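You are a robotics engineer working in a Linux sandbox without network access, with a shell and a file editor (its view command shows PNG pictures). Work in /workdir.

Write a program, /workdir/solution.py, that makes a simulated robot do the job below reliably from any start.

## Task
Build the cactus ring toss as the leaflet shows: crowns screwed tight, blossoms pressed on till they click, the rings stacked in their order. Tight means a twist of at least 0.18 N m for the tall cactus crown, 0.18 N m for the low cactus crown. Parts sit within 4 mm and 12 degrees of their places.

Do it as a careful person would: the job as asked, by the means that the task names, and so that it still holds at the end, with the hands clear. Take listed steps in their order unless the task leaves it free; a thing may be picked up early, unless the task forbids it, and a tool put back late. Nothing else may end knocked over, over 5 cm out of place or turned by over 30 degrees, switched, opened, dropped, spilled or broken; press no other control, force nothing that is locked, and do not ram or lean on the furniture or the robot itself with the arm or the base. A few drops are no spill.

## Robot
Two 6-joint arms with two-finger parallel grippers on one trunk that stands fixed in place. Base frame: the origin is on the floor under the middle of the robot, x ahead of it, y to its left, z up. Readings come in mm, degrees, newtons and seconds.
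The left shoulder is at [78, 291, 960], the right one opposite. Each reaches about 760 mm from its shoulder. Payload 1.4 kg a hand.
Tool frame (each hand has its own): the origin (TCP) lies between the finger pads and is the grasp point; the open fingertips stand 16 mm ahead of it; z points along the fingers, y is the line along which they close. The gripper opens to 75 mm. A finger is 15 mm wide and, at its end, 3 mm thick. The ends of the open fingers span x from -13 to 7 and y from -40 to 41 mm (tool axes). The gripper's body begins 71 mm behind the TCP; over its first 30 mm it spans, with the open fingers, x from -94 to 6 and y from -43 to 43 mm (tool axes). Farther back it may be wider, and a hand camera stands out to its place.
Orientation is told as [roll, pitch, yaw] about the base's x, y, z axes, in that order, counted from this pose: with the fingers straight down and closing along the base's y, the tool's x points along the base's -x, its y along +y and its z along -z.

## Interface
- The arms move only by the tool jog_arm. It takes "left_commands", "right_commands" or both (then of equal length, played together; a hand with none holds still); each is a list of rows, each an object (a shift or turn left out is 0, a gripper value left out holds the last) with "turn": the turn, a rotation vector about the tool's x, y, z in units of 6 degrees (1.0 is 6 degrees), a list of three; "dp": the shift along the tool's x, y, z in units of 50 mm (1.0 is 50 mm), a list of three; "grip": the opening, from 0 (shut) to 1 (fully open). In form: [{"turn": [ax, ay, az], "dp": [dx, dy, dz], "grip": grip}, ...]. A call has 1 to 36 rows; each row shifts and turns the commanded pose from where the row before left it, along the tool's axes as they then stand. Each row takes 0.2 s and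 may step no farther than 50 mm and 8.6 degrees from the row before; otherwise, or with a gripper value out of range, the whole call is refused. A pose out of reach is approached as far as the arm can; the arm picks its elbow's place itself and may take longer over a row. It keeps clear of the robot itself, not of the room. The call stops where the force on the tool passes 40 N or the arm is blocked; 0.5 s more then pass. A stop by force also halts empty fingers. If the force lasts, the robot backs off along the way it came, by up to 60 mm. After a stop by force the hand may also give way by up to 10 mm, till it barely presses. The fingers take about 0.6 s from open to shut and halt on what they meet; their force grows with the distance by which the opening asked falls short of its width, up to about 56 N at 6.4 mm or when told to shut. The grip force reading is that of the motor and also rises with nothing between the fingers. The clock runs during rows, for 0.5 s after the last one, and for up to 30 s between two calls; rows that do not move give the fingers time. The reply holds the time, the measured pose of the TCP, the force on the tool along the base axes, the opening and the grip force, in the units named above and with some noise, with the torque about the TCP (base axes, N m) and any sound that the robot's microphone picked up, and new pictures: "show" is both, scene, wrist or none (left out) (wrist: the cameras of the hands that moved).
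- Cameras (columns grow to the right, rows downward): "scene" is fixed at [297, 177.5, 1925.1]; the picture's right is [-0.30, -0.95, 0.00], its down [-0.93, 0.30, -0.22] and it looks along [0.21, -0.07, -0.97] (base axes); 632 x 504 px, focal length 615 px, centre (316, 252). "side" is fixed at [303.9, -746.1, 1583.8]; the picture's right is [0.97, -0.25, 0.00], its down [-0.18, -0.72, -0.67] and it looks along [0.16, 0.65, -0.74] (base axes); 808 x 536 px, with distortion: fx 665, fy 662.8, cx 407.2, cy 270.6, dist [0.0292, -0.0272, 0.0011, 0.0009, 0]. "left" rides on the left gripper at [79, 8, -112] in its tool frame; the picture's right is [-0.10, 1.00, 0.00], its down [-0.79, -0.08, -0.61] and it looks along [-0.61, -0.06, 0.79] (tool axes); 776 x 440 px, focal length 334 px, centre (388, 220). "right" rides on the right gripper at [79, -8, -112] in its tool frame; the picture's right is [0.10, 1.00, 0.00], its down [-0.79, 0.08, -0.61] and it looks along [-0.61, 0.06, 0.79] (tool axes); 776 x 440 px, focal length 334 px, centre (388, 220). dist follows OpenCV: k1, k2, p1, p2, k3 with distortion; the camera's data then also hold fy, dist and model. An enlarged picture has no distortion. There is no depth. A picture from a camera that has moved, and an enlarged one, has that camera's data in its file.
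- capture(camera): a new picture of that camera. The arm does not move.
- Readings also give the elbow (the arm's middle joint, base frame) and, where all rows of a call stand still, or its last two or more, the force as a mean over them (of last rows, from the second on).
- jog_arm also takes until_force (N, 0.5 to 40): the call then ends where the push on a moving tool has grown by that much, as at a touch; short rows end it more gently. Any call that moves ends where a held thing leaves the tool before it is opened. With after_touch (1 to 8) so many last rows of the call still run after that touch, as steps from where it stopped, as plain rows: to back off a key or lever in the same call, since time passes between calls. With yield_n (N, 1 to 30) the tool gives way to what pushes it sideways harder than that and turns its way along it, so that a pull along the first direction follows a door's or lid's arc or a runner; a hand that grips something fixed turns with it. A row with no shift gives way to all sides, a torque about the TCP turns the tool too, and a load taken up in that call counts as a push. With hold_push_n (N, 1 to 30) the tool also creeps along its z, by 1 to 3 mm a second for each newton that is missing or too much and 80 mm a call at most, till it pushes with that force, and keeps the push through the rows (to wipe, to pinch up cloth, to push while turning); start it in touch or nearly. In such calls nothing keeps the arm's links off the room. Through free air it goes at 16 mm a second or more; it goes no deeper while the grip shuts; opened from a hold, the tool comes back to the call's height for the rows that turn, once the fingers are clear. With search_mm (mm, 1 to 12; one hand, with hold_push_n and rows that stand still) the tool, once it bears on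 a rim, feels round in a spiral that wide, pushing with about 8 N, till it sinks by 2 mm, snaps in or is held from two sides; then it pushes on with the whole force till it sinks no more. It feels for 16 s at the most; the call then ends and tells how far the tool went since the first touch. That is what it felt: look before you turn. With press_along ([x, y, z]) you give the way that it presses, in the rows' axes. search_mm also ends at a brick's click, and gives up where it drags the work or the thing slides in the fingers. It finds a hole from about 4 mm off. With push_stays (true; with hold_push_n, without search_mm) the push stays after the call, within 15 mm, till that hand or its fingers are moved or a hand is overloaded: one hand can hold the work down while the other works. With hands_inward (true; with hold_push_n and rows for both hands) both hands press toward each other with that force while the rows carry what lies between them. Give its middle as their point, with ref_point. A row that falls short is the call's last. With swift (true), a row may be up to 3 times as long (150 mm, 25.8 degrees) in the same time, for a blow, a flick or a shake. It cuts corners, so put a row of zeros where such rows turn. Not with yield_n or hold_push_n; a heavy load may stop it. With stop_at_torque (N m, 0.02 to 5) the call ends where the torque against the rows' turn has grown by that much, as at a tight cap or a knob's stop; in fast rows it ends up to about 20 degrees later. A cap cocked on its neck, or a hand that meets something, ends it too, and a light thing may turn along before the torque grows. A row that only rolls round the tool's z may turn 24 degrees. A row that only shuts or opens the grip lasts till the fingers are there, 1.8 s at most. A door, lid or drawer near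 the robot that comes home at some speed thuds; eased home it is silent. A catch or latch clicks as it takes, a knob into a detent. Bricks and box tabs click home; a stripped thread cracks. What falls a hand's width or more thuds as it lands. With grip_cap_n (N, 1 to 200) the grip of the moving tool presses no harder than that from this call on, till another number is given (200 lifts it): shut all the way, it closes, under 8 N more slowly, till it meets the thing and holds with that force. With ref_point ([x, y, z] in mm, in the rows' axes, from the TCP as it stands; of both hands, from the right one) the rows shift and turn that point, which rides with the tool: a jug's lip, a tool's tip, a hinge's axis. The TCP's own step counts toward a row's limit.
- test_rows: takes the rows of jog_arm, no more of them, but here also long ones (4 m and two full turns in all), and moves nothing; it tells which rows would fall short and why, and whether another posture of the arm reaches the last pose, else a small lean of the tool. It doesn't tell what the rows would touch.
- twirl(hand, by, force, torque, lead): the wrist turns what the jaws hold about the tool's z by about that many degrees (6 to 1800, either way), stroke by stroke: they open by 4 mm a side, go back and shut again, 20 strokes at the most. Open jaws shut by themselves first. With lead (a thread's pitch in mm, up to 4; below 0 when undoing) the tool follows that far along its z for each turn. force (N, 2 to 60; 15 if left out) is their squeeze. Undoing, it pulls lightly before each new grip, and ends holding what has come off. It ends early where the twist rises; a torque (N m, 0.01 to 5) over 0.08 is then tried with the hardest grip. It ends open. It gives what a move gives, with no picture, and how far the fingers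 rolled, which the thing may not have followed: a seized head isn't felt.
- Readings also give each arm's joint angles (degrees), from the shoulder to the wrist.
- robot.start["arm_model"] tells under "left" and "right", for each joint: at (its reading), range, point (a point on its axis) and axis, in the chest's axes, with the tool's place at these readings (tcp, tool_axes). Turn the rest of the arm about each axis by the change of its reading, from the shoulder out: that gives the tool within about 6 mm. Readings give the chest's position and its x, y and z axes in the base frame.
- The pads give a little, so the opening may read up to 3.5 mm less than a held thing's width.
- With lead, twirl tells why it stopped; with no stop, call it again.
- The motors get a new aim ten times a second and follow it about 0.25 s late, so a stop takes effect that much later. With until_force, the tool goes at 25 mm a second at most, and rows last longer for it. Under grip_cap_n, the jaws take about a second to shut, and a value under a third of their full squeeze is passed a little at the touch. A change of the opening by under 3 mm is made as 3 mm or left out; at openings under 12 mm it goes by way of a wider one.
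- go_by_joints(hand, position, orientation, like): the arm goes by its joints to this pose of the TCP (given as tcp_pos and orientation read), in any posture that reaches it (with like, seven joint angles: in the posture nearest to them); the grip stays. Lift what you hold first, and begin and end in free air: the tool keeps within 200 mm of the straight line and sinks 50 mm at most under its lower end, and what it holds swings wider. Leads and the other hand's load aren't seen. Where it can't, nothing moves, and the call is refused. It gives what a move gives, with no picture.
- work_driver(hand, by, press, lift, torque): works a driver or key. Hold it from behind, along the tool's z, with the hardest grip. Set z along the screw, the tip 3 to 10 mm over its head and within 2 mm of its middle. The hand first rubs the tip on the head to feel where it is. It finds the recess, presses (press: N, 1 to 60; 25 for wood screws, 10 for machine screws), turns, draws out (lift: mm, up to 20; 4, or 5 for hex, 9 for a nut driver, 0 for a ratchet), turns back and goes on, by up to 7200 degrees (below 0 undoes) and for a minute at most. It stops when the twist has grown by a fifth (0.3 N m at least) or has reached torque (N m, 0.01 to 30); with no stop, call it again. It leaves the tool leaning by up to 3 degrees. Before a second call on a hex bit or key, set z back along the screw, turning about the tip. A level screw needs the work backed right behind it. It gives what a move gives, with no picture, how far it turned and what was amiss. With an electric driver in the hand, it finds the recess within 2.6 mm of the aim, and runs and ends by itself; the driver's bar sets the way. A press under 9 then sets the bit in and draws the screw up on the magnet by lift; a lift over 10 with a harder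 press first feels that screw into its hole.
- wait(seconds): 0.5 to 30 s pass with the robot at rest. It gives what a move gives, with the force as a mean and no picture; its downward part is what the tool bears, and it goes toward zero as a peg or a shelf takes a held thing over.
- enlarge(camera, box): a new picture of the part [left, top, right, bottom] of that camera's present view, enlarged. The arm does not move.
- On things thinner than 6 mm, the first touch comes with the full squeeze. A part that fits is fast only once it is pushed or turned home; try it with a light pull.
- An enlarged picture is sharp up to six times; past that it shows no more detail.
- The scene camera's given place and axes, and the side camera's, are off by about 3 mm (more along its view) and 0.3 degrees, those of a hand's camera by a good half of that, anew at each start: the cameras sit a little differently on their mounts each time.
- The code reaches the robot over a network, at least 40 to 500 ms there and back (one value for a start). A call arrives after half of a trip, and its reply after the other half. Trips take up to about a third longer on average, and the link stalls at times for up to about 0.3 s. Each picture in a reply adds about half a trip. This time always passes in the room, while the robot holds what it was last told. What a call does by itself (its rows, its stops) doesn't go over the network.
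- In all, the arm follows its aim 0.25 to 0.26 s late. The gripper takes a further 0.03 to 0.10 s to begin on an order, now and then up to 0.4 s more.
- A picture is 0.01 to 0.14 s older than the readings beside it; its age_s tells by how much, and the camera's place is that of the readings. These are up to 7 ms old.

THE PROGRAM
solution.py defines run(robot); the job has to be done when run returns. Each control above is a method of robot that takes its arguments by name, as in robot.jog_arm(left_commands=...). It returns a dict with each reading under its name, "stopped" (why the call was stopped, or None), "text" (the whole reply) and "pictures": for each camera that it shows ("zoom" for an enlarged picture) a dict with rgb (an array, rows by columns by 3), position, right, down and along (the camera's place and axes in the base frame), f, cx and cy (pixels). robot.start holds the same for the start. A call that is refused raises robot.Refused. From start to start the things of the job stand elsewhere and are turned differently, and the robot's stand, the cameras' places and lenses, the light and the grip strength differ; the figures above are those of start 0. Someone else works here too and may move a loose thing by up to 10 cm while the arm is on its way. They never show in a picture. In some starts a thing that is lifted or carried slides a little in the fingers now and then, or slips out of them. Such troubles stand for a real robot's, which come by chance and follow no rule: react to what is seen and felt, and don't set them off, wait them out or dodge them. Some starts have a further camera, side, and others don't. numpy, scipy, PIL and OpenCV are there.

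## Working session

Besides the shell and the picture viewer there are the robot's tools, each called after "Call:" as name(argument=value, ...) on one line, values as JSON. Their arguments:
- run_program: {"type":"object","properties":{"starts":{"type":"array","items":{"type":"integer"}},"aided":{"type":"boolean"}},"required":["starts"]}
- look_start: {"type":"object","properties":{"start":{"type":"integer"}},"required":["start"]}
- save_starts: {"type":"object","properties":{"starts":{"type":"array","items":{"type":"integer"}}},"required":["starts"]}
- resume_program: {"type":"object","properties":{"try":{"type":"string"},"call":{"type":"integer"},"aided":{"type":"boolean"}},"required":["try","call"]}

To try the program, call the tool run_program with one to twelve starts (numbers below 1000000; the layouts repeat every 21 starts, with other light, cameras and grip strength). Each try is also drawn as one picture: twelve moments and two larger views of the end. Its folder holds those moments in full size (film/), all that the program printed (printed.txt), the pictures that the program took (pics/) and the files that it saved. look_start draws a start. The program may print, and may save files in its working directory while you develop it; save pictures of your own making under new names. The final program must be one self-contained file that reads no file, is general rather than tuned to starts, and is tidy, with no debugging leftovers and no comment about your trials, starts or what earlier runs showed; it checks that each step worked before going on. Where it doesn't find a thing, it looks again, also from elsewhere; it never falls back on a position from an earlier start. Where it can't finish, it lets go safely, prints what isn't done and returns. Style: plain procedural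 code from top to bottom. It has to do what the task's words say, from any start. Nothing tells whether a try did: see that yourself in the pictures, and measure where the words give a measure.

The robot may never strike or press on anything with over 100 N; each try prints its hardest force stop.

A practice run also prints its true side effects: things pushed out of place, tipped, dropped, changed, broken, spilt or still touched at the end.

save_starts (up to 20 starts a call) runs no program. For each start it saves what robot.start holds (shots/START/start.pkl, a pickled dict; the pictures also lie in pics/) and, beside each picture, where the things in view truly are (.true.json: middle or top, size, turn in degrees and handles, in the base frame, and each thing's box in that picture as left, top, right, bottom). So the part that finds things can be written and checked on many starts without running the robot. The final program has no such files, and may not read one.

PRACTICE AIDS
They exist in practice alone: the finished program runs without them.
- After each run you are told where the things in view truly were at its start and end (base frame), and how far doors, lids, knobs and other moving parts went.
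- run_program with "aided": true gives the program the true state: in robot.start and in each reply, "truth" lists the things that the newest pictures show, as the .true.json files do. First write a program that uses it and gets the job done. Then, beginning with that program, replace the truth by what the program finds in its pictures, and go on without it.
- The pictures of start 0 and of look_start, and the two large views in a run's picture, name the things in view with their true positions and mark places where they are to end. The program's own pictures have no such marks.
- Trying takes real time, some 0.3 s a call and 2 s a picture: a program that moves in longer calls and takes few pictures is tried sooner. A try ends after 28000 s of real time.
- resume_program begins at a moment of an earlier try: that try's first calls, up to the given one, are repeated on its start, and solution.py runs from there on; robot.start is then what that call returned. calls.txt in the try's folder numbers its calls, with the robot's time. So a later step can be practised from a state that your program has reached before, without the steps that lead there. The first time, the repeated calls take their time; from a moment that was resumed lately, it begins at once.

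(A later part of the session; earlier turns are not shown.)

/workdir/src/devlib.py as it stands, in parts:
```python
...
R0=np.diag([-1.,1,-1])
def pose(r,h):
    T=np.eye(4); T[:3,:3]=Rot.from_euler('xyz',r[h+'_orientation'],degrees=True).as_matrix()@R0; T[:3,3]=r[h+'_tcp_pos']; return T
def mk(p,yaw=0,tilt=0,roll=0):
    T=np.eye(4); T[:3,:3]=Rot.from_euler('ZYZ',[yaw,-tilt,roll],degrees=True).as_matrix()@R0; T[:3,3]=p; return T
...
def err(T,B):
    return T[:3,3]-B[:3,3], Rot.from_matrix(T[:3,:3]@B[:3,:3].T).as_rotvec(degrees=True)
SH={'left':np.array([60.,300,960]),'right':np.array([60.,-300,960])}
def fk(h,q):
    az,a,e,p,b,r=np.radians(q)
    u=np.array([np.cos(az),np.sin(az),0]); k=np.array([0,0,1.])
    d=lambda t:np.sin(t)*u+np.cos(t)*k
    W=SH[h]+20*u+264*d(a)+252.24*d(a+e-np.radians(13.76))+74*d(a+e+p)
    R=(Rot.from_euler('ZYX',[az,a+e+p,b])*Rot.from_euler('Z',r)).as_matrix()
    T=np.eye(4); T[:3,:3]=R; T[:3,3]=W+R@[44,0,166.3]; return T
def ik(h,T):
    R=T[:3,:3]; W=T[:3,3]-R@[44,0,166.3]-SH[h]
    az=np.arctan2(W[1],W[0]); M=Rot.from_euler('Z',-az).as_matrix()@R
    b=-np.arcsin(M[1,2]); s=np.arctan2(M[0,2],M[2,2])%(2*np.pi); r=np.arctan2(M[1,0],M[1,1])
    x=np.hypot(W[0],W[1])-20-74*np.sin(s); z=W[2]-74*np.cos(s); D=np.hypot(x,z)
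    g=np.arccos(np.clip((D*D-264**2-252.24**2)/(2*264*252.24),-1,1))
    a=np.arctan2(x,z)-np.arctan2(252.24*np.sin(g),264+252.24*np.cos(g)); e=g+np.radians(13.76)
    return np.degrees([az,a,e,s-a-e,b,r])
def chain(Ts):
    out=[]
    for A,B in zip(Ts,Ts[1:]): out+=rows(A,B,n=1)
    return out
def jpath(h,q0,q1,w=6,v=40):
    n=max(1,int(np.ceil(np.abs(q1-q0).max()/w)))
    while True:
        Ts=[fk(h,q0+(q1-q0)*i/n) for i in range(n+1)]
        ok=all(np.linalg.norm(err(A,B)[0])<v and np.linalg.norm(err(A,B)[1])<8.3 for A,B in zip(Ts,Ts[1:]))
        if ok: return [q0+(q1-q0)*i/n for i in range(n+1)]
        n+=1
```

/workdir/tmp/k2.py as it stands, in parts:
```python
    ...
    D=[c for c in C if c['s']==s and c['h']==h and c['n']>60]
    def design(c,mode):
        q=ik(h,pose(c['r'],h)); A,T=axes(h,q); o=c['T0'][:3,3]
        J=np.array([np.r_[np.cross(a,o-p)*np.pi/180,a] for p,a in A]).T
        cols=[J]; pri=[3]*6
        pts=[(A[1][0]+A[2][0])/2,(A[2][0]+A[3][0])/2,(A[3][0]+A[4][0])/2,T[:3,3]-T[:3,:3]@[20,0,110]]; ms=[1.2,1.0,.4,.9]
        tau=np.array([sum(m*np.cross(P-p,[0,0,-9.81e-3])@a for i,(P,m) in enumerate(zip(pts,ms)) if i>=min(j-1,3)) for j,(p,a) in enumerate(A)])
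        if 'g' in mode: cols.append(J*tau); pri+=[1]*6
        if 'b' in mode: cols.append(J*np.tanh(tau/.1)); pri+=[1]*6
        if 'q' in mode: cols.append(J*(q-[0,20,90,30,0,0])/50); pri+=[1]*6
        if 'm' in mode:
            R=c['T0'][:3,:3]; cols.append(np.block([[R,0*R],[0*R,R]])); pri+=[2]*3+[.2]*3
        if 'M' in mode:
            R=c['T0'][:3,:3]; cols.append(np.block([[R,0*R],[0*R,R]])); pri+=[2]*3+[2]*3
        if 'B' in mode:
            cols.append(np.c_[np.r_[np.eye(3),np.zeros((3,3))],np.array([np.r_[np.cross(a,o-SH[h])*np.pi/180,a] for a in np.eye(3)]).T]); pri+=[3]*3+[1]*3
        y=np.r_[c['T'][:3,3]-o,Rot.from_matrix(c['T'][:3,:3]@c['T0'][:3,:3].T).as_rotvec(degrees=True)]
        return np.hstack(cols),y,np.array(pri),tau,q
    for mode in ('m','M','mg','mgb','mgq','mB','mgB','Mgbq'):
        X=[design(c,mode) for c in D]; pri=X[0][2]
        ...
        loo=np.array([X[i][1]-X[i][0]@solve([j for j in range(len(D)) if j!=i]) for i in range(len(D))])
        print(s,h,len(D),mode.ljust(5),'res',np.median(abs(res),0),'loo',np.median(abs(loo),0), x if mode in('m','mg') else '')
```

```bash
cd /workdir && python - <<'EOF'
import re
s=open('tmp/k2.py').read()
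s=s.replace("""        y=np.r_[""","""        if 'L' in mode:
            dirs=[A[2][0]-A[1][0],A[3][0]-A[2][0],A[4][0]-A[3][0]]
            cols.append(np.array([np.r_[d/np.linalg.norm(d),0,0,0] for d in dirs]).T); pri+=[3]*3
        if 'T' in mode:
            cols.append(np.r_[np.eye(3),np.zeros((3,3))]); pri+=[3]*3
        if 'R' in mode:
            cols.append(np.array([np.r_[np.cross(a,o-SH[h])*np.pi/180,a] for a in np.eye(3)[:2]]).T); pri+=[1]*2
        y=np.r_[""")
s=s.replace("('m','M','mg','mgb','mgq','mB','mgB','Mgbq')","('mL','mT','mR','mTR','mTLg')").replace("x if mode in('m','mg') else ''","x")
s=s.replace("    def design","    if (s,h)==(3,'right'): D=[c for c in D if np.linalg.norm(c['T'][:3,3]-c['T0'][:3,3])<25]\n    def design")
open('tmp/k3.py','w').write(s)
EOF
python tmp/k3.py | cut -c1-260; python - <<'EOF'
import pickle
for s in (1,3,10):
    r=pickle.load(open(f'/workdir/shots/{s}/start.pkl','rb'))
    print({k:v for k,v in r.items() if 'chest' in k}); 
print(r['arm_model']['left'])
EOF
```

```text
1 left 14 mL    res [0.76 0.5  1.57 0.11 0.05 0.09] loo [1.02 0.54 1.88 0.11 0.06 0.1 ] [ 1.38  0.54  0.17 -0.69  2.93  1.76 -0.74 -0.94  1.99  0.01  0.05  0.06 -0.84 -1.13 -5.05]
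1 left 14 mT    res [0.43 0.71 1.76 0.09 0.07 0.1 ] loo [0.71 0.91 1.97 0.1  0.07 0.11] [ 1.24  0.15  0.88 -1.02  2.92  1.62 -0.83 -0.68  2.32  0.02  0.07  0.08 -1.05  1.58  4.76]
1 left 14 mR    res [0.52 0.35 0.73 0.09 0.1  0.1 ] loo [0.65 0.34 0.78 0.11 0.11 0.11] [ 1.4   0.07  0.59 -0.49  3.53  1.49  0.51  0.35  0.13 -0.07 -0.09 -0.07  0.77 -0.44]
1 left 14 mTR   res [0.29 0.31 0.6  0.07 0.1  0.09] loo [0.47 0.32 0.66 0.08 0.13 0.1 ] [ 1.19  0.25  0.82 -0.91  3.54  1.27 -0.37 -0.3   1.83 -0.03 -0.07 -0.04 -0.36  2.88  3.17  0.78 -0.5 ]
1 left 14 mTLg  res [0.62 0.49 1.44 0.09 0.08 0.09] loo [0.9  0.71 1.85 0.11 0.13 0.11] [ 1.34  0.91 -3.1  -0.65  2.97  1.7   0.   -0.02  0.68 -0.49  0.45 -0.11 -0.86 -1.81  3.88  0.05  0.06  0.07  0.25 -0.73 -6.42 -1.88  1.59 -0.04]
1 right 14 mL    res [0.61 0.59 0.96 0.11 0.12 0.12] loo [0.79 0.86 1.05 0.13 0.14 0.13] [-1.44  0.87 -0.41  1.21 -2.91 -1.35 -2.73 -1.79 -1.01 -0.03 -0.05  0.    2.85  0.55 -4.06]
1 right 14 mT    res [0.83 0.53 0.84 0.11 0.14 0.12] loo [1.01 0.7  1.02 0.13 0.16 0.13] [-1.25  0.87  0.46  0.35 -2.89 -1.15 -1.46 -1.17 -2.45 -0.04 -0.08 -0.05  2.44 -1.2   8.76]
1 right 14 mR    res [0.96 0.55 0.53 0.11 0.1  0.11] loo [1.06 0.7  0.63 0.14 0.12 0.12] [-1.59  1.08 -0.87  1.48 -3.26 -1.36 -2.15  2.06 -3.77  0.12  0.    0.02 -0.24 -0.38]
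1 right 14 mTR   res [0.72 0.43 0.51 0.09 0.12 0.1 ] loo [0.92 0.47 0.66 0.12 0.12 0.11] [-1.09  0.36  0.57  0.52 -3.32 -0.82 -1.16 -0.69 -3.37 -0.05 -0.02  0.    5.11 -2.45  6.98 -0.62 -0.11]
1 right 14 mTLg  res [0.5  0.31 0.82 0.04 0.08 0.12] loo [0.62 0.41 1.   0.07 0.11 0.14] [-1.03 -0.57  1.08  0.87 -2.84 -0.94  0.    0.09 -0.12  0.36  0.64 -0.03 -1.67 -2.4  -1.59  0.02 -0.07 -0.03  1.61  1.76 -1.2   3.75 -1.99  3.9 ]
3 left 14 mL    res [0.41 0.84 0.43 0.11 0.08 0.1 ] loo [0.49 1.1  0.53 0.12 0.09 0.11] [-0.    0.23 -0.02  1.54 -0.88 -0.99  1.07 -1.77  4.3   0.34 -0.08 -0.09  1.63  2.53 -1.97]
3 left 14 mT    res [0.42 0.36 0.41 0.08 0.09 0.1 ] loo [0.56 0.51 0.51 0.09 0.11 0.1 ] [-0.38 -0.04  0.67  1.11 -0.88 -1.35 -1.59 -0.35  1.85  0.34  0.02  0.03  7.05  2.76  1.9 ]
3 left 14 mR    res [0.78 0.77 0.72 0.12 0.09 0.1 ] loo [0.88 0.86 0.87 0.13 0.11 0.12] [-0.06  0.61 -0.48  1.63 -0.94 -1.04  1.69  0.93  3.69  0.43 -0.1  -0.12 -0.07 -0.13]
3 left 14 mTR   res [0.41 0.35 0.4  0.09 0.08 0.1 ] loo [0.55 0.53 0.55 0.1  0.11 0.11] [-0.38 -0.07  0.67  1.12 -0.88 -1.35 -1.59 -0.35  1.84  0.33  0.02  0.03  7.07  2.75  1.91  0.01  0.03]
3 left 14 mTLg  res [0.33 0.39 0.29 0.06 0.09 0.1 ] loo [0.45 0.57 0.42 0.07 0.1  0.11] [-0.41 -0.53  1.8   1.31 -0.88 -1.39  0.    0.03 -0.25  0.36  0.7  -0.24 -1.82 -0.54  1.57  0.31  0.    0.03  0.45 -0.15  0.45  8.15  2.73  0.32]
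3 right 13 mL    res [1.36 1.25 4.29 0.36 0.59 0.17] loo [2.31 1.43 4.89 0.42 0.66 0.19] [ -1.09   3.54  -4.95   6.7   -0.66  -3.62  -5.66  -7.6   16.28   0.87   0.14   0.19   0.76  -0.01 -12.52]
3 right 13 mT    res [1.41 1.23 3.   0.34 0.72 0.16] loo [1.65 2.14 4.49 0.54 0.79 0.17] [-0.56  2.43 -4.71  7.79 -0.63 -3.1  -2.47 -1.72  5.6   0.67  0.06  0.07  9.67 -2.5  -4.88]
3 right 13 mR    res [1.4  0.92 3.69 0.33 0.63 0.19] loo [3.55 1.28 4.47 0.44 0.77 0.16] [-1.1   2.71 -5.16  7.59 -0.24 -3.87 -3.96 -1.59 10.74  0.57  0.04  0.07  0.36  0.71]
3 right 13 mTR   res [1.3  1.74 2.61 0.33 0.72 0.12] loo [1.66 2.52 3.85 0.4  0.8  0.12] [-0.52  1.61 -4.79  8.07 -0.3  -3.22 -2.74 -1.88  5.    0.24  0.06  0.08 10.22 -1.53 -4.46 -0.16  1.09]
3 right 13 mTLg  res [0.44 1.67 3.19 0.44 0.61 0.12] loo [1.26 1.94 3.69 0.67 0.77 0.15] [ -0.13  -2.55  22.9    7.4   -0.21  -2.66   0.     0.38  -5.68   2.95   2.22   0.49  -6.02   0.03   0.31   0.81   0.31   0.33  -5.06   1.87 -13.6   22.42   5.64 -22.38]
10 left 14 mL    res [0.65 0.5  0.96 0.14 0.06 0.06] loo [0.85 0.61 1.12 0.16 0.07 0.07] [ 0.69  1.08 -0.65 -0.02  1.56  2.11  2.03 -1.49 -0.29 -0.14 -0.01 -0.03  1.49 -1.62 -3.68]
10 left 14 mT    res [0.64 0.56 1.39 0.12 0.05 0.06] loo [0.75 0.75 1.57 0.13 0.06 0.09] [ 0.58  0.79  0.42 -0.79  1.55  2.01  1.56 -1.17 -0.39 -0.14  0.01 -0.01  0.01  1.16  7.53]
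10 left 14 mR    res [0.76 0.74 0.98 0.1  0.09 0.06] loo [0.93 0.87 1.06 0.13 0.11 0.06] [ 0.68  1.02 -0.44  0.19  1.95  1.91  2.85  0.52 -2.39 -0.13 -0.14 -0.14  0.42 -0.62]
10 left 14 mTR   res [0.59 0.56 0.72 0.09 0.08 0.06] loo [0.66 0.7  0.85 0.11 0.1  0.06] [ 0.51  1.02  0.6  -0.86  1.95  1.73  1.98 -0.95 -0.72 -0.13 -0.12 -0.12  0.93  2.11  6.59  0.44 -0.62]
10 left 14 mTLg  res [0.51 0.44 0.62 0.11 0.05 0.05] loo [0.8  0.62 1.04 0.16 0.07 0.08] [ 0.55  1.13 -2.77 -0.43  1.52  1.96  0.   -0.    0.55  0.01 -0.04 -0.97  1.54 -1.48 -0.36 -0.16 -0.   -0.02  1.29 -2.78 -0.72  1.08  0.94  4.62]
10 right 14 mL    res [0.7  1.05 1.36 0.07 0.13 0.13] loo [0.83 1.28 1.71 0.09 0.16 0.14] [-0.02  0.53  0.17  0.29  0.55  0.65 -0.69 -1.91  4.25 -0.09 -0.21 -0.14  0.69  0.64 -4.9 ]
10 right 14 mT    res [0.77 0.97 1.61 0.08 0.14 0.13] loo [0.94 1.26 1.79 0.09 0.16 0.14] [-0.06  0.24  0.8  -0.01  0.56  0.62 -0.67 -1.13  2.66 -0.1  -0.19 -0.12  1.34  1.05  4.56]
10 right 14 mR    res [0.87 0.76 0.76 0.05 0.13 0.12] loo [1.2  0.87 0.95 0.09 0.16 0.13] [-0.16  0.34 -0.06  0.62  0.2   0.67 -0.31  0.87  2.27  0.   -0.14 -0.09 -0.39 -0.23]
10 right 14 mTR   res [0.85 0.7  0.83 0.07 0.11 0.13] loo [1.08 0.83 0.91 0.09 0.12 0.14] [-0.01 -0.11  0.77  0.12  0.21  0.83 -0.62 -0.9   2.34 -0.09 -0.09 -0.05  2.55  0.19  3.95 -0.57 -0.04]
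10 right 14 mTLg  res [0.69 0.79 1.26 0.05 0.14 0.13] loo [1.05 0.79 1.61 0.1  0.18 0.14] [-0.06  0.28  0.47  0.03  0.54  0.61  0.    0.01  0.02  0.44  0.37  0.36 -1.06 -1.15  1.87 -0.08 -0.21 -0.13 -0.52 -1.73 -1.31  3.36  2.53  2.9 ]
{'chest position': [-0.1, -0.0, 960.0], 'chest axes': [[1.0, -0.0004, 0.0], [0.0004, 1.0, 0.0], [0.0, 0.0, 1.0]]}
{'chest position': [-0.1, -0.0, 960.0], 'chest axes': [[1.0, -0.0004, 0.0], [0.0004, 1.0, 0.0], [0.0, 0.0, 1.0]]}
{'chest position': [0.1, 0.1, 959.9], 'chest axes': [[1.0, -0.0004, 0.0], [0.0004, 1.0, 0.0], [0.0, 0.0, 1.0]]}
{'at': [28.07, 10.58, 0.0, 92.67, 76.65, 89.42, 27.91], 'range': [[-148.0, 173.0], [-88.0, 118.0], [0.0, 0.0], [2.0, 175.0], [-88.0, 88.0], [2.0, 178.0], [-118.0, 118.0]], 'point': [[60.0, 300.0, -40.9], [77.6, 290.6, 0.0], [77.6, 290.6, 0.0], [120.4, 267.8, 259.5], [343.0, 149.1, 261.8], [377.9, 130.5, 187.8], [343.0, 148.7, 152.5]], 'axis': [[0.0, 0.0, -1.0], [0.4705, 0.8824, 0.0], [0.0, 0.0, 0.0], [0.4705, 0.8824, 0.0], [0.4705, 0.8824, 0.0], [0.8824, -0.4705, 0.0017], [0.0032, 0.0097, 0.9999]], 'slides': [False, False, False, False, False, False, False], 'tcp': [298.6, 147.6, 21.6], 'tool_axes': [[-1.0, 0.0028, 0.0032], [0.0028, 1.0, -0.0097], [-0.0032, -0.0097, -0.9999]]}
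```

```bash
cd /workdir && cat exp/e2.py; head -70 runs/008_start1/printed.txt | cut -c1-220; echo; head -50 runs/007_start1/printed.txt | cut -c1-200
```

```text
def run(robot):
    r=robot.start; h='left'; rng=np.random.default_rng(0)
    qc=ik(h,pose(r,h)); print(qc, r[h+'_joint angles'])
    def play(qs):
        return robot.jog_arm(**{h+'_commands':chain([fk(h,q) for q in qs])})
    qt=ik(h,mk([560,150,900],-20,45))
    r=play(jpath(h,qc,qt)); qc=qt
    A=np.array([.7,1.1,1.3,1.5,1.5,1.5])
    var={'none':[], 'd6':[1,-.8,.6,-.45,.3,-.15,0],'d4':[1,1,-.7,-.7,.45,.45,-.2,-.2,0],'big':[1.5,-1.35,1.2,-1.05,.9,-.75,.6,-.45,.3,-.15,0],'sm':[.6,-.5,.4,-.3,.2,-.1,0]}
    for name,seq in var.items():
        E=[];Q=[]; rng=np.random.default_rng(0)
        for i in range(6):
            d=rng.choice([-1,1],6)*rng.uniform(1,3,6)
            r=play([qc,qt+d/2,qt+d,qt+d*.66,qt+d*.33,qt]+[qt+A*s for s in seq])
            e=err(pose(r,h),fk(h,qt)); q=ik(h,pose(r,h))-qt; E.append(np.r_[e]); Q.append(q)
            print(name,np.sign(d),np.round(q*100),e[0],r[h+'_ft_force'])
        print(name,'mean',np.mean(E,0),'std',np.std(E,0),np.std(Q,0)*100)
Traceback (most recent call last):
  File "solution.py", line 60, in run
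    r=robot.capture(camera='scene'); log.append(('scene',r)); truth=r['truth']; print('park',r['t'],time.time()-t0)
                                                                                             ~^^^^^
KeyError: 't'

[-28.1  10.3  89.8  79.6  -0.5 -27.8] [28.0, 10.2, 0.0, 89.9, 79.5, 90.5, 27.7]
none [ 1.  1.  1. -1. -1. -1.] [ 28. 104.  79. -36. -63. -30.] [ -2.7   5.1 -13.4] [-0.8, 0.6, -2.2]
none [ 1.  1. -1.  1.  1. -1.] [ 24.  92. -46.  35.  43. -51.] [ 0.2  0.5 -5.9] [4.1, -1.6, 0.6]
none [-1. -1. -1. -1. -1. -1.] [ -17. -100.   28.  -70.  -28.  -40.] [ 1.6 -1.6  8.6] [1.3, -0.3, 2.5]
none [ 1.  1. -1.  1.  1.  1.] [ 34.  73. -23.  54.  69.  30.] [-1.1  1.7 -6.1] [7.4, -1.4, -0.3]
none [-1. -1.  1.  1. -1.  1.] [-19. -67.  32.  74. -33.  31.] [-3.5  0.5  2. ] [-3.8, 0.8, -0.9]
none [-1.  1. -1. -1.  1.  1.] [-25. 113. -58. -11.  68.  13.] [ 0.8 -4.6 -5.8] [5.4, -1.9, -0.1]
none mean [-0.8  0.3 -3.4  0.   0.5  0. ] std [1.8 3.  7.  0.4 0.9 0.6] [24.9 85.8 48.6 51.  52.4 33.4]
d6 [ 1.  1.  1. -1. -1. -1.] [  8.  23.  28. -10.  17.   1.] [-1.2  0.6 -3.6] [1.0, 0.7, -0.2]
d6 [ 1.  1. -1.  1.  1. -1.] [  8.  21.  70. -10.   4. -19.] [-3.2  1.4 -6.1] [0.1, -0.1, -0.7]
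d6 [-1. -1. -1. -1. -1. -1.] [ 16. -20.  26.  16.  30.  12.] [-1.4  1.1 -0.3] [-1.0, 0.8, -0.4]
d6 [ 1.  1. -1.  1.  1.  1.] [18. 21. 34. 17. 25.  2.] [-2.2  1.6 -4.4] [2.2, 0.0, 0.8]
d6 [-1. -1.  1.  1. -1.  1.] [ 12. -18.  53.   6.   7.  11.] [-2.3  1.7 -2. ] [-2.5, 0.8, -1.2]
d6 [-1.  1. -1. -1.  1.  1.] [ 4. 37. 30. 14.  9.  7.] [-2.3  0.8 -5.5] [0.3, -0.4, -0.1]
d6 mean [-2.1  1.2 -3.6  0.1  0.6 -0. ] std [0.7 0.4 2.  0.1 0.2 0.1] [ 5.  21.5 16.1 11.5  9.8 10.4]
d4 [ 1.  1.  1. -1. -1. -1.] [13. 10. 28. 33. 19.  6.] [-2.4  1.4 -3.5] [0.3, 0.0, -0.3]
d4 [ 1.  1. -1.  1.  1. -1.] [19. 11. 41. -0. 34.  9.] [-1.9  1.4 -3.6] [-1.8, 0.8, -0.7]
d4 [-1. -1. -1. -1. -1. -1.] [ 6.  3. 22. -4. 23.  5.] [-1.   0.2 -1.6] [0.0, 0.2, 0.1]
d4 [ 1.  1. -1.  1.  1.  1.] [ -1.  33.  32. -14.  17.   2.] [-1.6 -0.1 -4.6] [1.8, -0.9, -0.6]
d4 [-1. -1.  1.  1. -1.  1.] [ 0. -6. 18. 19. 13. 16.] [-1.5  0.2 -1.1] [2.9, -0.3, 0.6]
d4 [-1.  1. -1. -1.  1.  1.] [ 4. 23.  8. 30. 10.  6.] [-1.6  0.6 -3.2] [1.6, 0.3, -0.6]
d4 mean [-1.7  0.6 -2.9  0.   0.5 -0.1] std [0.4 0.6 1.2 0.1 0.2 0.1] [ 7.  12.5 10.6 17.6  7.8  4.4]
Traceback (most recent call last):
  File "solution.py", line 60, in run
    r=play([qc,qt+d/2,qt+d,qt+d*.66,qt+d*.33,qt]+[qt+A*s for s in seq])
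  File "solution.py", line 51, in play
    return robot.jog_arm(**{h+'_commands':chain([fk(h,q) for q in qs])})
           ~~~~~~~~~~~~~^^^^^^^^^^^^^^^^^^^^^^^^^^^^^^^^^^^^^^^^^^^^^^^^
Refused: row 7 steps farther than a row can; nothing moved
```

```bash
cd /workdir
cat > tmp/k4.py <<'EOF'
import sys; sys.path.insert(0,'tmp'); sys.path.insert(0,'src')
from devlib import *
from scipy.optimize import least_squares
np.set_printoptions(precision=2)
C=pickle.load(open('tmp/cams2.pkl','rb'))
def se(x):
    T=np.eye(4); T[:3,:3]=Rot.from_rotvec(x[3:],degrees=True).as_matrix(); T[:3,3]=x[:3]; return T
def tfk(h,q,x):
    S=se(np.r_[SH[h],0,0,0]); return S@se(np.r_[x[6:11],0])@np.linalg.inv(S)@fk(h,q+x[:6])
out={}
for s in (1,3,10):
  for h in SH:
    D=[c for c in C if c['s']==s and c['h']==h and c['n']>60]
    Q=[ik(h,pose(c['r'],h)) for c in D]; M=[np.linalg.inv(pose(c['r'],h))@c['T0'] for c in D]
    Ws=[np.linalg.cholesky(np.linalg.inv(np.linalg.inv(c['H']+1e-6*np.eye(6))*.25+np.diag([.5]*3+[.1]*3)**2)).T for c in D]
    def E(x): return [np.r_[err(c['T'],tfk(h,q,x)@m@se(x[11:]))] for c,q,m in zip(D,Q,M)]
    pri=np.array([3]*6+[3]*3+[.6]*2+[1.5]*3+[.2]*3)
    r=least_squares(lambda x:np.r_[np.concatenate([W@e for W,e in zip(Ws,E(x))]),x/pri*.7],np.zeros(17),loss='cauchy',f_scale=2)
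    print(s,h,r.x,np.median(np.abs(E(r.x)),0)); out[s,h]=r.x
    print('   mount',M[0][:3,3],np.ptp([m[:3,3] for m in M],axis=0))
pickle.dump(out,open('tmp/cal.pkl','wb'))
EOF
python tmp/k4.py
```

```text
1 left [ 1.19  0.33  0.85 -0.94  3.56  1.21 -0.17  3.14  3.66  0.78 -0.56 -1.46 -0.45  2.02  0.   -0.11 -0.01] [0.3  0.27 0.44 0.06 0.11 0.09]
   mount [  78.77    7.45 -112.17] [0.4 0.7 0.5]
1 right [-1.07  0.32  0.6   0.48 -3.32 -0.83  4.95 -2.6   7.22 -0.7  -0.08 -0.49 -0.86 -3.13 -0.05 -0.02  0.01] [0.74 0.47 0.46 0.07 0.09 0.1 ]
   mount [  79.9    -7.62 -111.63] [1.05 1.64 0.52]
3 left [-0.38 -0.01  0.62  1.14 -0.9  -1.38  6.92  2.26  1.69 -0.01 -0.02 -0.24 -0.6   1.51  0.32 -0.01 -0.  ] [0.36 0.31 0.34 0.08 0.08 0.09]
   mount [  78.72    7.4  -112.1 ] [0.69 0.86 0.58]
3 right [-0.2  -0.2  -0.5   5.36 -0.87 -2.71 20.6   0.08 -4.61 -0.61  0.24 -1.16  2.76  0.17  0.22  0.    0.04] [0.84 0.61 1.05 0.09 0.09 0.11]
   mount [  80.31   -8.   -111.1 ] [1.3  2.02 0.98]
10 left [ 0.37  1.15  0.77 -1.09  1.94  1.59  0.53  3.2   7.26  0.41 -0.73  0.72 -0.18 -0.23 -0.08 -0.1  -0.1 ] [0.48 0.27 0.51 0.09 0.08 0.06]
   mount [  79.31    7.66 -112.57] [0.85 1.16 0.63]
10 right [-0.18  0.07  0.55  0.23  0.16  0.66  1.    0.78  3.64 -0.54 -0.15 -1.13 -0.73  2.92 -0.02 -0.09 -0.01] [0.74 0.59 0.77 0.06 0.1  0.11]
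   mount [  78.21   -7.97 -111.23] [0.99 1.49 0.61]
```

```bash
cd /workdir && cat > tmp/k5.py <<'EOF'
import sys; sys.path.insert(0,'tmp'); sys.path.insert(0,'src')
from devlib import *
np.set_printoptions(precision=2)
C=pickle.load(open('tmp/cams2.pkl','rb'))
for s in (1,3,10):
  for h in SH:
    D=[c for c in C if c['s']==s and c['h']==h]
    Ts=[pose(c['r'],h) for c in D]
    A=np.vstack([np.c_[T[:3,:3],np.eye(3)] for T in Ts]); y=np.concatenate([c['T0'][:3,3]-T[:3,3] for c,T in zip(D,Ts)])
    x=np.linalg.lstsq(A,y,rcond=None)[0]; x0=np.linalg.lstsq(A[:,:3],y,rcond=None)[0]
    Rm=Rot.from_matrix([T[:3,:3].T@c['T0'][:3,:3] for c,T in zip(D,Ts)]); m=Rm.mean()
    print(s,h,x,np.std(A@x-y),np.std(A[:,:3]@x0-y),'rot',m.as_rotvec(degrees=True),(m.inv()*Rm).as_rotvec(degrees=True).std(0),D[0]['f'],D[0]['c'])
    Q=np.array([ik(h,T) for T in Ts]); J=np.array([c['r'][h+'_joint angles'] for c in D]); J=np.c_[-J[:,0],J[:,1],J[:,3],J[:,4],90-J[:,5],-J[:,6]]
    print('   ik-joints',(Q-J).mean(0),(Q-J).std(0))
EOF
python tmp/k5.py
```

```text
1 left [  78.92    7.7  -112.52    0.16   -0.22   -0.17] 0.16599809738100013 0.1767105025945721 rot [-28.44 -31.44  91.79] [0.05 0.04 0.03] 333.5 [388. 220.]
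   ik-joints [-0.01  0.   -0.01 -0.02 -0.   -0.01] [0.03 0.04 0.07 0.05 0.05 0.05]
1 right [  79.02   -7.74 -112.03   -0.64    0.39   -0.61] 0.1469411845317495 0.32282866003841826 rot [-30.54 -27.78  81.09] [0.05 0.04 0.04] 333.5 [388. 220.]
   ik-joints [71.19  0.01 -0.    0.02  4.58 55.87] [30.    0.06  0.07  0.05 27.01 96.43]
3 left [  78.98    7.55 -112.66    0.56    0.     -0.43] 0.1469805045885379 0.18086382516895472 rot [-28.46 -31.38  91.75] [0.03 0.03 0.02] 333.5 [388. 220.]
   ik-joints [-0.01  0.   -0.01 -0.   -0.   -0.01] [0.04 0.04 0.06 0.05 0.04 0.06]
3 right [  79.03   -7.68 -112.65   -0.96    0.13   -1.77] 0.17461050339655385 0.3779388487842363 rot [-30.55 -27.73  81.09] [0.04 0.03 0.03] 333.5 [388. 220.]
   ik-joints [61.31 -0.03  0.03 -0.   -1.53 25.02] [35.15  0.06  0.08  0.05 25.84 70.74]
10 left [  79.1     7.81 -112.39   -0.41   -0.12   -0.08] 0.19160784280425552 0.2277885552424874 rot [-28.45 -31.31  91.79] [0.04 0.05 0.02] 333.5 [388. 220.]
   ik-joints [-0.01  0.02 -0.02  0.02  0.   -0.01] [0.03 0.05 0.06 0.04 0.06 0.05]
10 right [  79.09   -7.71 -112.38    1.01    0.07   -1.24] 0.14626049085126197 0.32001043287898484 rot [-30.63 -27.69  81.14] [0.05 0.03 0.02] 333.5 [388. 220.]
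   ik-joints [70.22  0.04 -0.02  0.02  5.91 70.01] [30.26  0.06  0.11  0.07 26.38 84.97]
```

```bash
cd /workdir && cat > src/explib.py <<'EOF'
CAL=pickle.load(open('/workdir/tmp/cal.pkl','rb'))
def se(x):
    T=np.eye(4); T[:3,:3]=Rot.from_rotvec(x[3:],degrees=True).as_matrix(); T[:3,3]=x[:3]; return T
S={}
def base(h):
    B=se(np.r_[SH[h],0,0,0]); return B@se(np.r_[CAL[S['s'],h][6:11],0])@np.linalg.inv(B)
def tfk(h,q): return base(h)@fk(h,q+CAL[S['s'],h][:6])
def tik(h,T): return ik(h,np.linalg.inv(base(h))@T)-CAL[S['s'],h][:6]
def init(robot,s):
    S.update(robot=robot,s=s,r=robot.start,log=[])
    for h in SH: S[h]=ik(h,pose(robot.start,h)); S[h+'goal']=S[h].copy()
def qr(h): return ik(h,pose(S['r'],h))
def now(h): return tfk(h,qr(h))
def send(h,qs,grip=None,**k):
    qs=[S[h]]+list(qs); R=[]
    for a,b in zip(qs,qs[1:]): R+=chain([fk(h,q) for q in jpath(h,a,b,w=8)])
    if grip is not None:
        for r in R: r['grip']=grip
    for i in range(0,len(R),36):
        S['r']=S['robot'].jog_arm(**{h+'_commands':R[i:i+36]},**(k if i+36>=len(R) else {}))
        if S['r']['stopped']: print('STOP',S['r']['stopped'])
    S[h]=qs[-1]; return S['r']
def lerp(A,B,v=20,w=5):
    d,rv=err(B,A); n=max(1,int(np.ceil(max(np.linalg.norm(d)/v,np.linalg.norm(rv)/w)))); out=[]
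    for i in range(1,n+1):
        T=np.eye(4); T[:3,:3]=Rot.from_rotvec(rv*i/n,degrees=True).as_matrix()@A[:3,:3]; T[:3,3]=A[:3,3]+d*i/n; out.append(T)
    return out
LAG=np.array([.25,.95,.5,.5,.5,.35]); BIAS=np.array([0,.05,.22,0,0,0])
def line(h,T,v=20,w=5,ff=1,**k):
    qs=[S[h+'goal']]+[tik(h,t) for t in lerp(tfk(h,S[h+'goal']),T,v,w)]; out=[]
    for a,b in zip(qs,qs[1:]): out.append(b+ff*(LAG*np.tanh((b-a)/.02)-BIAS))
    S[h+'goal']=qs[-1]; return send(h,out,**k)
def joint(h,T,**k):
    q=tik(h,T); d=q-S[h+'goal']; S[h+'goal']=q
    return send(h,[q+LAG*np.tanh(d/.3)-BIAS],**k)
def grip(h,g,**k):
    S['r']=S['robot'].jog_arm(**{h+'_commands':[{'grip':g}]},**k); return S['r']
def say(h,tag=''):
    r=S['r']; e=err(now(h),tfk(h,S[h+'goal']))
    print(tag,'t%.0f'%r['t'],'e',e[0],e[1],'dq',np.round((qr(h)-S[h+'goal'])*100).astype(int),'F',r[h+'_ft_force'],r[h+'_ft_torque'],'op',r[h+'_opening'],r[h+'_gripper_force'],r.get('sound') or '')
def truth(name,cam='scene'):
    return [(t['centre'],t['yaw'],t['tilt']) for t in S['robot'].capture(camera=cam)['truth'] if name in t['name']]
def up(T,d):
    T=T.copy(); T[:3,3]+=d if np.ndim(d) else [0,0,d]; return T
EOF
cat > exp/e4.py <<'EOF'
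def run(robot):
    init(robot,1); h='left'
    joint('right',mk([200,-560,1020],-50,0))
    T=mk([555,135,960],-18,45); joint(h,T); say(h,'joint')
    print(robot.test_rows(left_commands=[{'dp':[0,0,.1]}]))
    print(S['r']['text']); print([k for k in S['r']])
    for ff in (0,.7,1):
        line(h,up(T,10),ff=ff); line(h,T,ff=ff); say(h,'ff%g'%ff)
        for i in range(1,9): line(h,up(T,-2*i),ff=ff); say(h)
    for i in range(4):
        line(h,up(T,20)); line(h,T,v=5); say(h,'rep')
    for i in range(3):
        line(h,up(T,20)); line(h,T,v=20); say(h,'repfast')
    G=fk(h,tik(h,up(T,[0,20,10])))
    for i in range(2):
        r=S['r']=robot.go_by_joints(hand=h,position=list(G[:3,3]),orientation=list(Rot.from_matrix(G[:3,:3]@R0).as_euler('xyz',degrees=True))); S[h]=ik(h,G); S[h+'goal']=ik(h,G); say(h,'gbj'); print(r['text'][:200])
    line(h,up(T,40)); say(h,'after')
    grip(h,0)
    A=mk([470,160,800],-18,30); joint(h,up(A,100)); line(h,up(A,-66)); say(h,'low'); print(truth('board'))
    for i in range(1,14):
        line(h,up(A,[3*i+12,0,-66])); say(h,'push')
    print(truth('board'))
    line(h,up(A,[-10,0,-66])); line(h,up(A,100)); say(h)
EOF
cat src/devlib.py src/explib.py exp/e4.py > solution.py
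```

```text
(no output)
```

Call:
run_program(starts=[1], aided=true)

```text
start 1: the program ran to its end; ended at 74 s after 70 calls; force stops 1, the hardest at 40 N; side effects: none; picture: runs/010_start1/film.png
truly, at the start (base frame, mm): game board middle [555.0, 30.0, 795.0], turned -90.0 degrees; long trunk piece middle [438.0, 193.0, 740.0], turned 58.0 degrees; cactus arm middle [702.0, 291.0, 734.0], turned -30.0 degrees; short trunk piece middle [330.0, -116.0, 731.0], turned 122.0 degrees; cactus arm middle [628.0, 395.0, 750.0], turned -67.0 degrees; long trunk piece middle [382.0, -17.0, 740.0], turned -86.0 degrees; cactus arm middle [540.0, 294.0, 746.0], turned -82.0 degrees; barrel cactus middle [294.0, 133.0, 752.0], turned -156.0 degrees; toss ring middle [425.0, -145.0, 725.0], turned -36.0 degrees; toss ring middle [443.0, -285.0, 725.0], turned 12.0 degrees; toss ring middle [592.0, -229.0, 725.0], turned 6.0 degrees; toss ring middle [696.0, -366.0, 725.0], turned 1.0 degrees; tall cactus crown middle [322.0, 249.0, 737.0], turned -63.0 degrees; cactus blossom middle [331.0, 15.0, 727.0], turned 121.0 degrees; low cactus crown middle [397.0, 56.0, 737.0], turned -15.0 degrees; cactus blossom middle [297.0, -33.0, 727.0], turned -16.0 degrees
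truly, at the end (base frame, mm): game board middle [561.0, 28.0, 795.0], turned -92.0 degrees; long trunk piece middle [438.0, 193.0, 740.0], turned 58.0 degrees; cactus arm middle [702.0, 291.0, 734.0], turned -30.0 degrees; short trunk piece middle [330.0, -116.0, 731.0], turned 122.0 degrees; cactus arm middle [628.0, 395.0, 750.0], turned -67.0 degrees; long trunk piece middle [382.0, -17.0, 740.0], turned -86.0 degrees; cactus arm middle [540.0, 294.0, 746.0], turned -82.0 degrees; barrel cactus middle [294.0, 133.0, 752.0], turned -156.0 degrees; toss ring middle [425.0, -145.0, 725.0], turned -36.0 degrees; toss ring middle [443.0, -285.0, 725.0], turned 12.0 degrees; toss ring middle [592.0, -229.0, 725.0], turned 6.0 degrees; toss ring middle [696.0, -366.0, 725.0], turned 1.0 degrees; tall cactus crown middle [322.0, 249.0, 737.0], turned -63.0 degrees; cactus blossom middle [331.0, 15.0, 727.0], turned 121.0 degrees; low cactus crown middle [397.0, 56.0, 737.0], turned -15.0 degrees; cactus blossom middle [297.0, -33.0, 727.0], turned -16.0 degrees
6.3]
left_ft_force: [3.3, -1.4, 0.1]
left_ft_torque: [-0.03, -0.04, 0.03]
left_opening: 75.0
left_gripper_force: 0.0
left_j
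after t52 e [ 0.5 -0.4 -5.4] [ 0.4  0.3 -0.2] dq [ -8  52  23 -31  -8  24] F [-4.5, 2.0, -3.2] [-0.04, -0.15, -0.08] op 75.0 0.1 
STOP stopped in row 9 (left hand): the force on the tool passed its limit at 40 N (the readings are from after the stop); the commanded pose is now the measured one
low t58 e [ 0.4 -0.2  4. ] [0.  0.  0.3] dq [ -3 -62 -16  80 -15 -26] F [1.3, -0.9, -0.4] [0.03, 0.02, 0.01] op 0.0 0.1 
[([555.0, 30.0, 795.0], -90.0, 0)]
push t59 e [-7.9  0.6  7.1] [ 0.   2.  -0.3] dq [   2 -155  -11  360   71    1] F [-4.6, -0.5, 4.0] [0.0, -0.19, 0.1] op 0.0 0.1 
push t60 e [-10.7   0.8   7.2] [ 0.2  2.7 -0.3] dq [  -3 -169  -13  444   81   -5] F [-7.8, 1.3, 4.9] [-0.03, -0.14, 0.04] op 0.0 0.0 
push t61 e [-13.5   0.9   7.2] [ 0.2  3.3 -0.4] dq [  -9 -184   -6  512   90  -11] F [-8.4, 2.2, 5.4] [0.0, -0.16, 0.1] op 0.0 0.0 
push t62 e [-16.4   0.9   7.4] [ 0.3  3.9 -0.4] dq [ -15 -201    3  580   99  -18] F [-9.4, 1.9, 5.9] [0.0, -0.19, 0.07] op 0.0 0.1 
push t62 e [-19.4   1.1   7.6] [ 0.4  4.4 -0.5] dq [ -20 -225   29  626  112  -14] F [-10.6, 1.9, 6.6] [-0.03, -0.22, 0.07] op 0.0 0.1 
push t63 e [-22.2   1.2   7.8] [ 0.4  5.1 -0.5] dq [ -23 -240   38  691  128  -26] F [-11.0, 3.0, 7.5] [-0.03, -0.24, 0.06] op 0.0 0.0 
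push t64 e [-25.1   1.3   7.8] [ 0.4  5.7 -0.5] dq [ -29 -254   47  756  137  -32] F [-11.2, 1.8, 9.6] [-0.03, -0.23, 0.04] op 0.0 0.0 
push t65 e [-28.    1.4   8. ] [ 0.4  6.3 -0.6] dq [ -31 -268   57  819  157  -34] F [-12.4, 2.2, 10.8] [-0.05, -0.27, 0.07] op 0.0 0.0 
push t66 e [-30.9   1.5   8. ] [ 0.5  7.1 -0.6] dq [ -36 -271   39  919  166  -39] F [-14.0, 2.9, 10.3] [-0.08, -0.26, 0.06] op 0.0 0.1 
push t67 e [-33.4   1.6   8.2] [ 0.6  7.6 -0.8] dq [ -40 -284   53  968  179  -34] F [-13.3, 1.3, 10.4] [-0.03, -0.25, 0.05] op 0.0 0.1 
push t68 e [-36.    1.8   8.3] [ 0.6  8.1 -0.7] dq [ -44 -297   67 1016  183  -46] F [-12.6, 2.3, 10.6] [-0.05, -0.18, 0.06] op 0.0 0.1 
push t68 e [-37.6   1.6   8.3] [ 0.7  8.6 -0.8] dq [ -47 -293   47 1081  196  -40] F [-14.6, 1.4, 11.4] [-0.07, -0.24, 0.08] op 0.0 0.1 
push t69 e [-32.8   2.1   8.4] [ 0.5  7.8 -0.8] dq [ -22 -265   16 1004  198  -24] F [-10.1, 1.2, 10.3] [-0.05, -0.07, 0.07] op 0.0 0.1 
[([561.0, 28.0, 795.0], -92.0, 0)]
 t74 e [ 2.   1.3 13.1] [-0.6 -0.7 -0.2] dq [  50 -118 -118  150   68   40] F [-0.1, -0.9, -1.7] [-0.05, -0.09, 0.05] op 0.0 0.2
```

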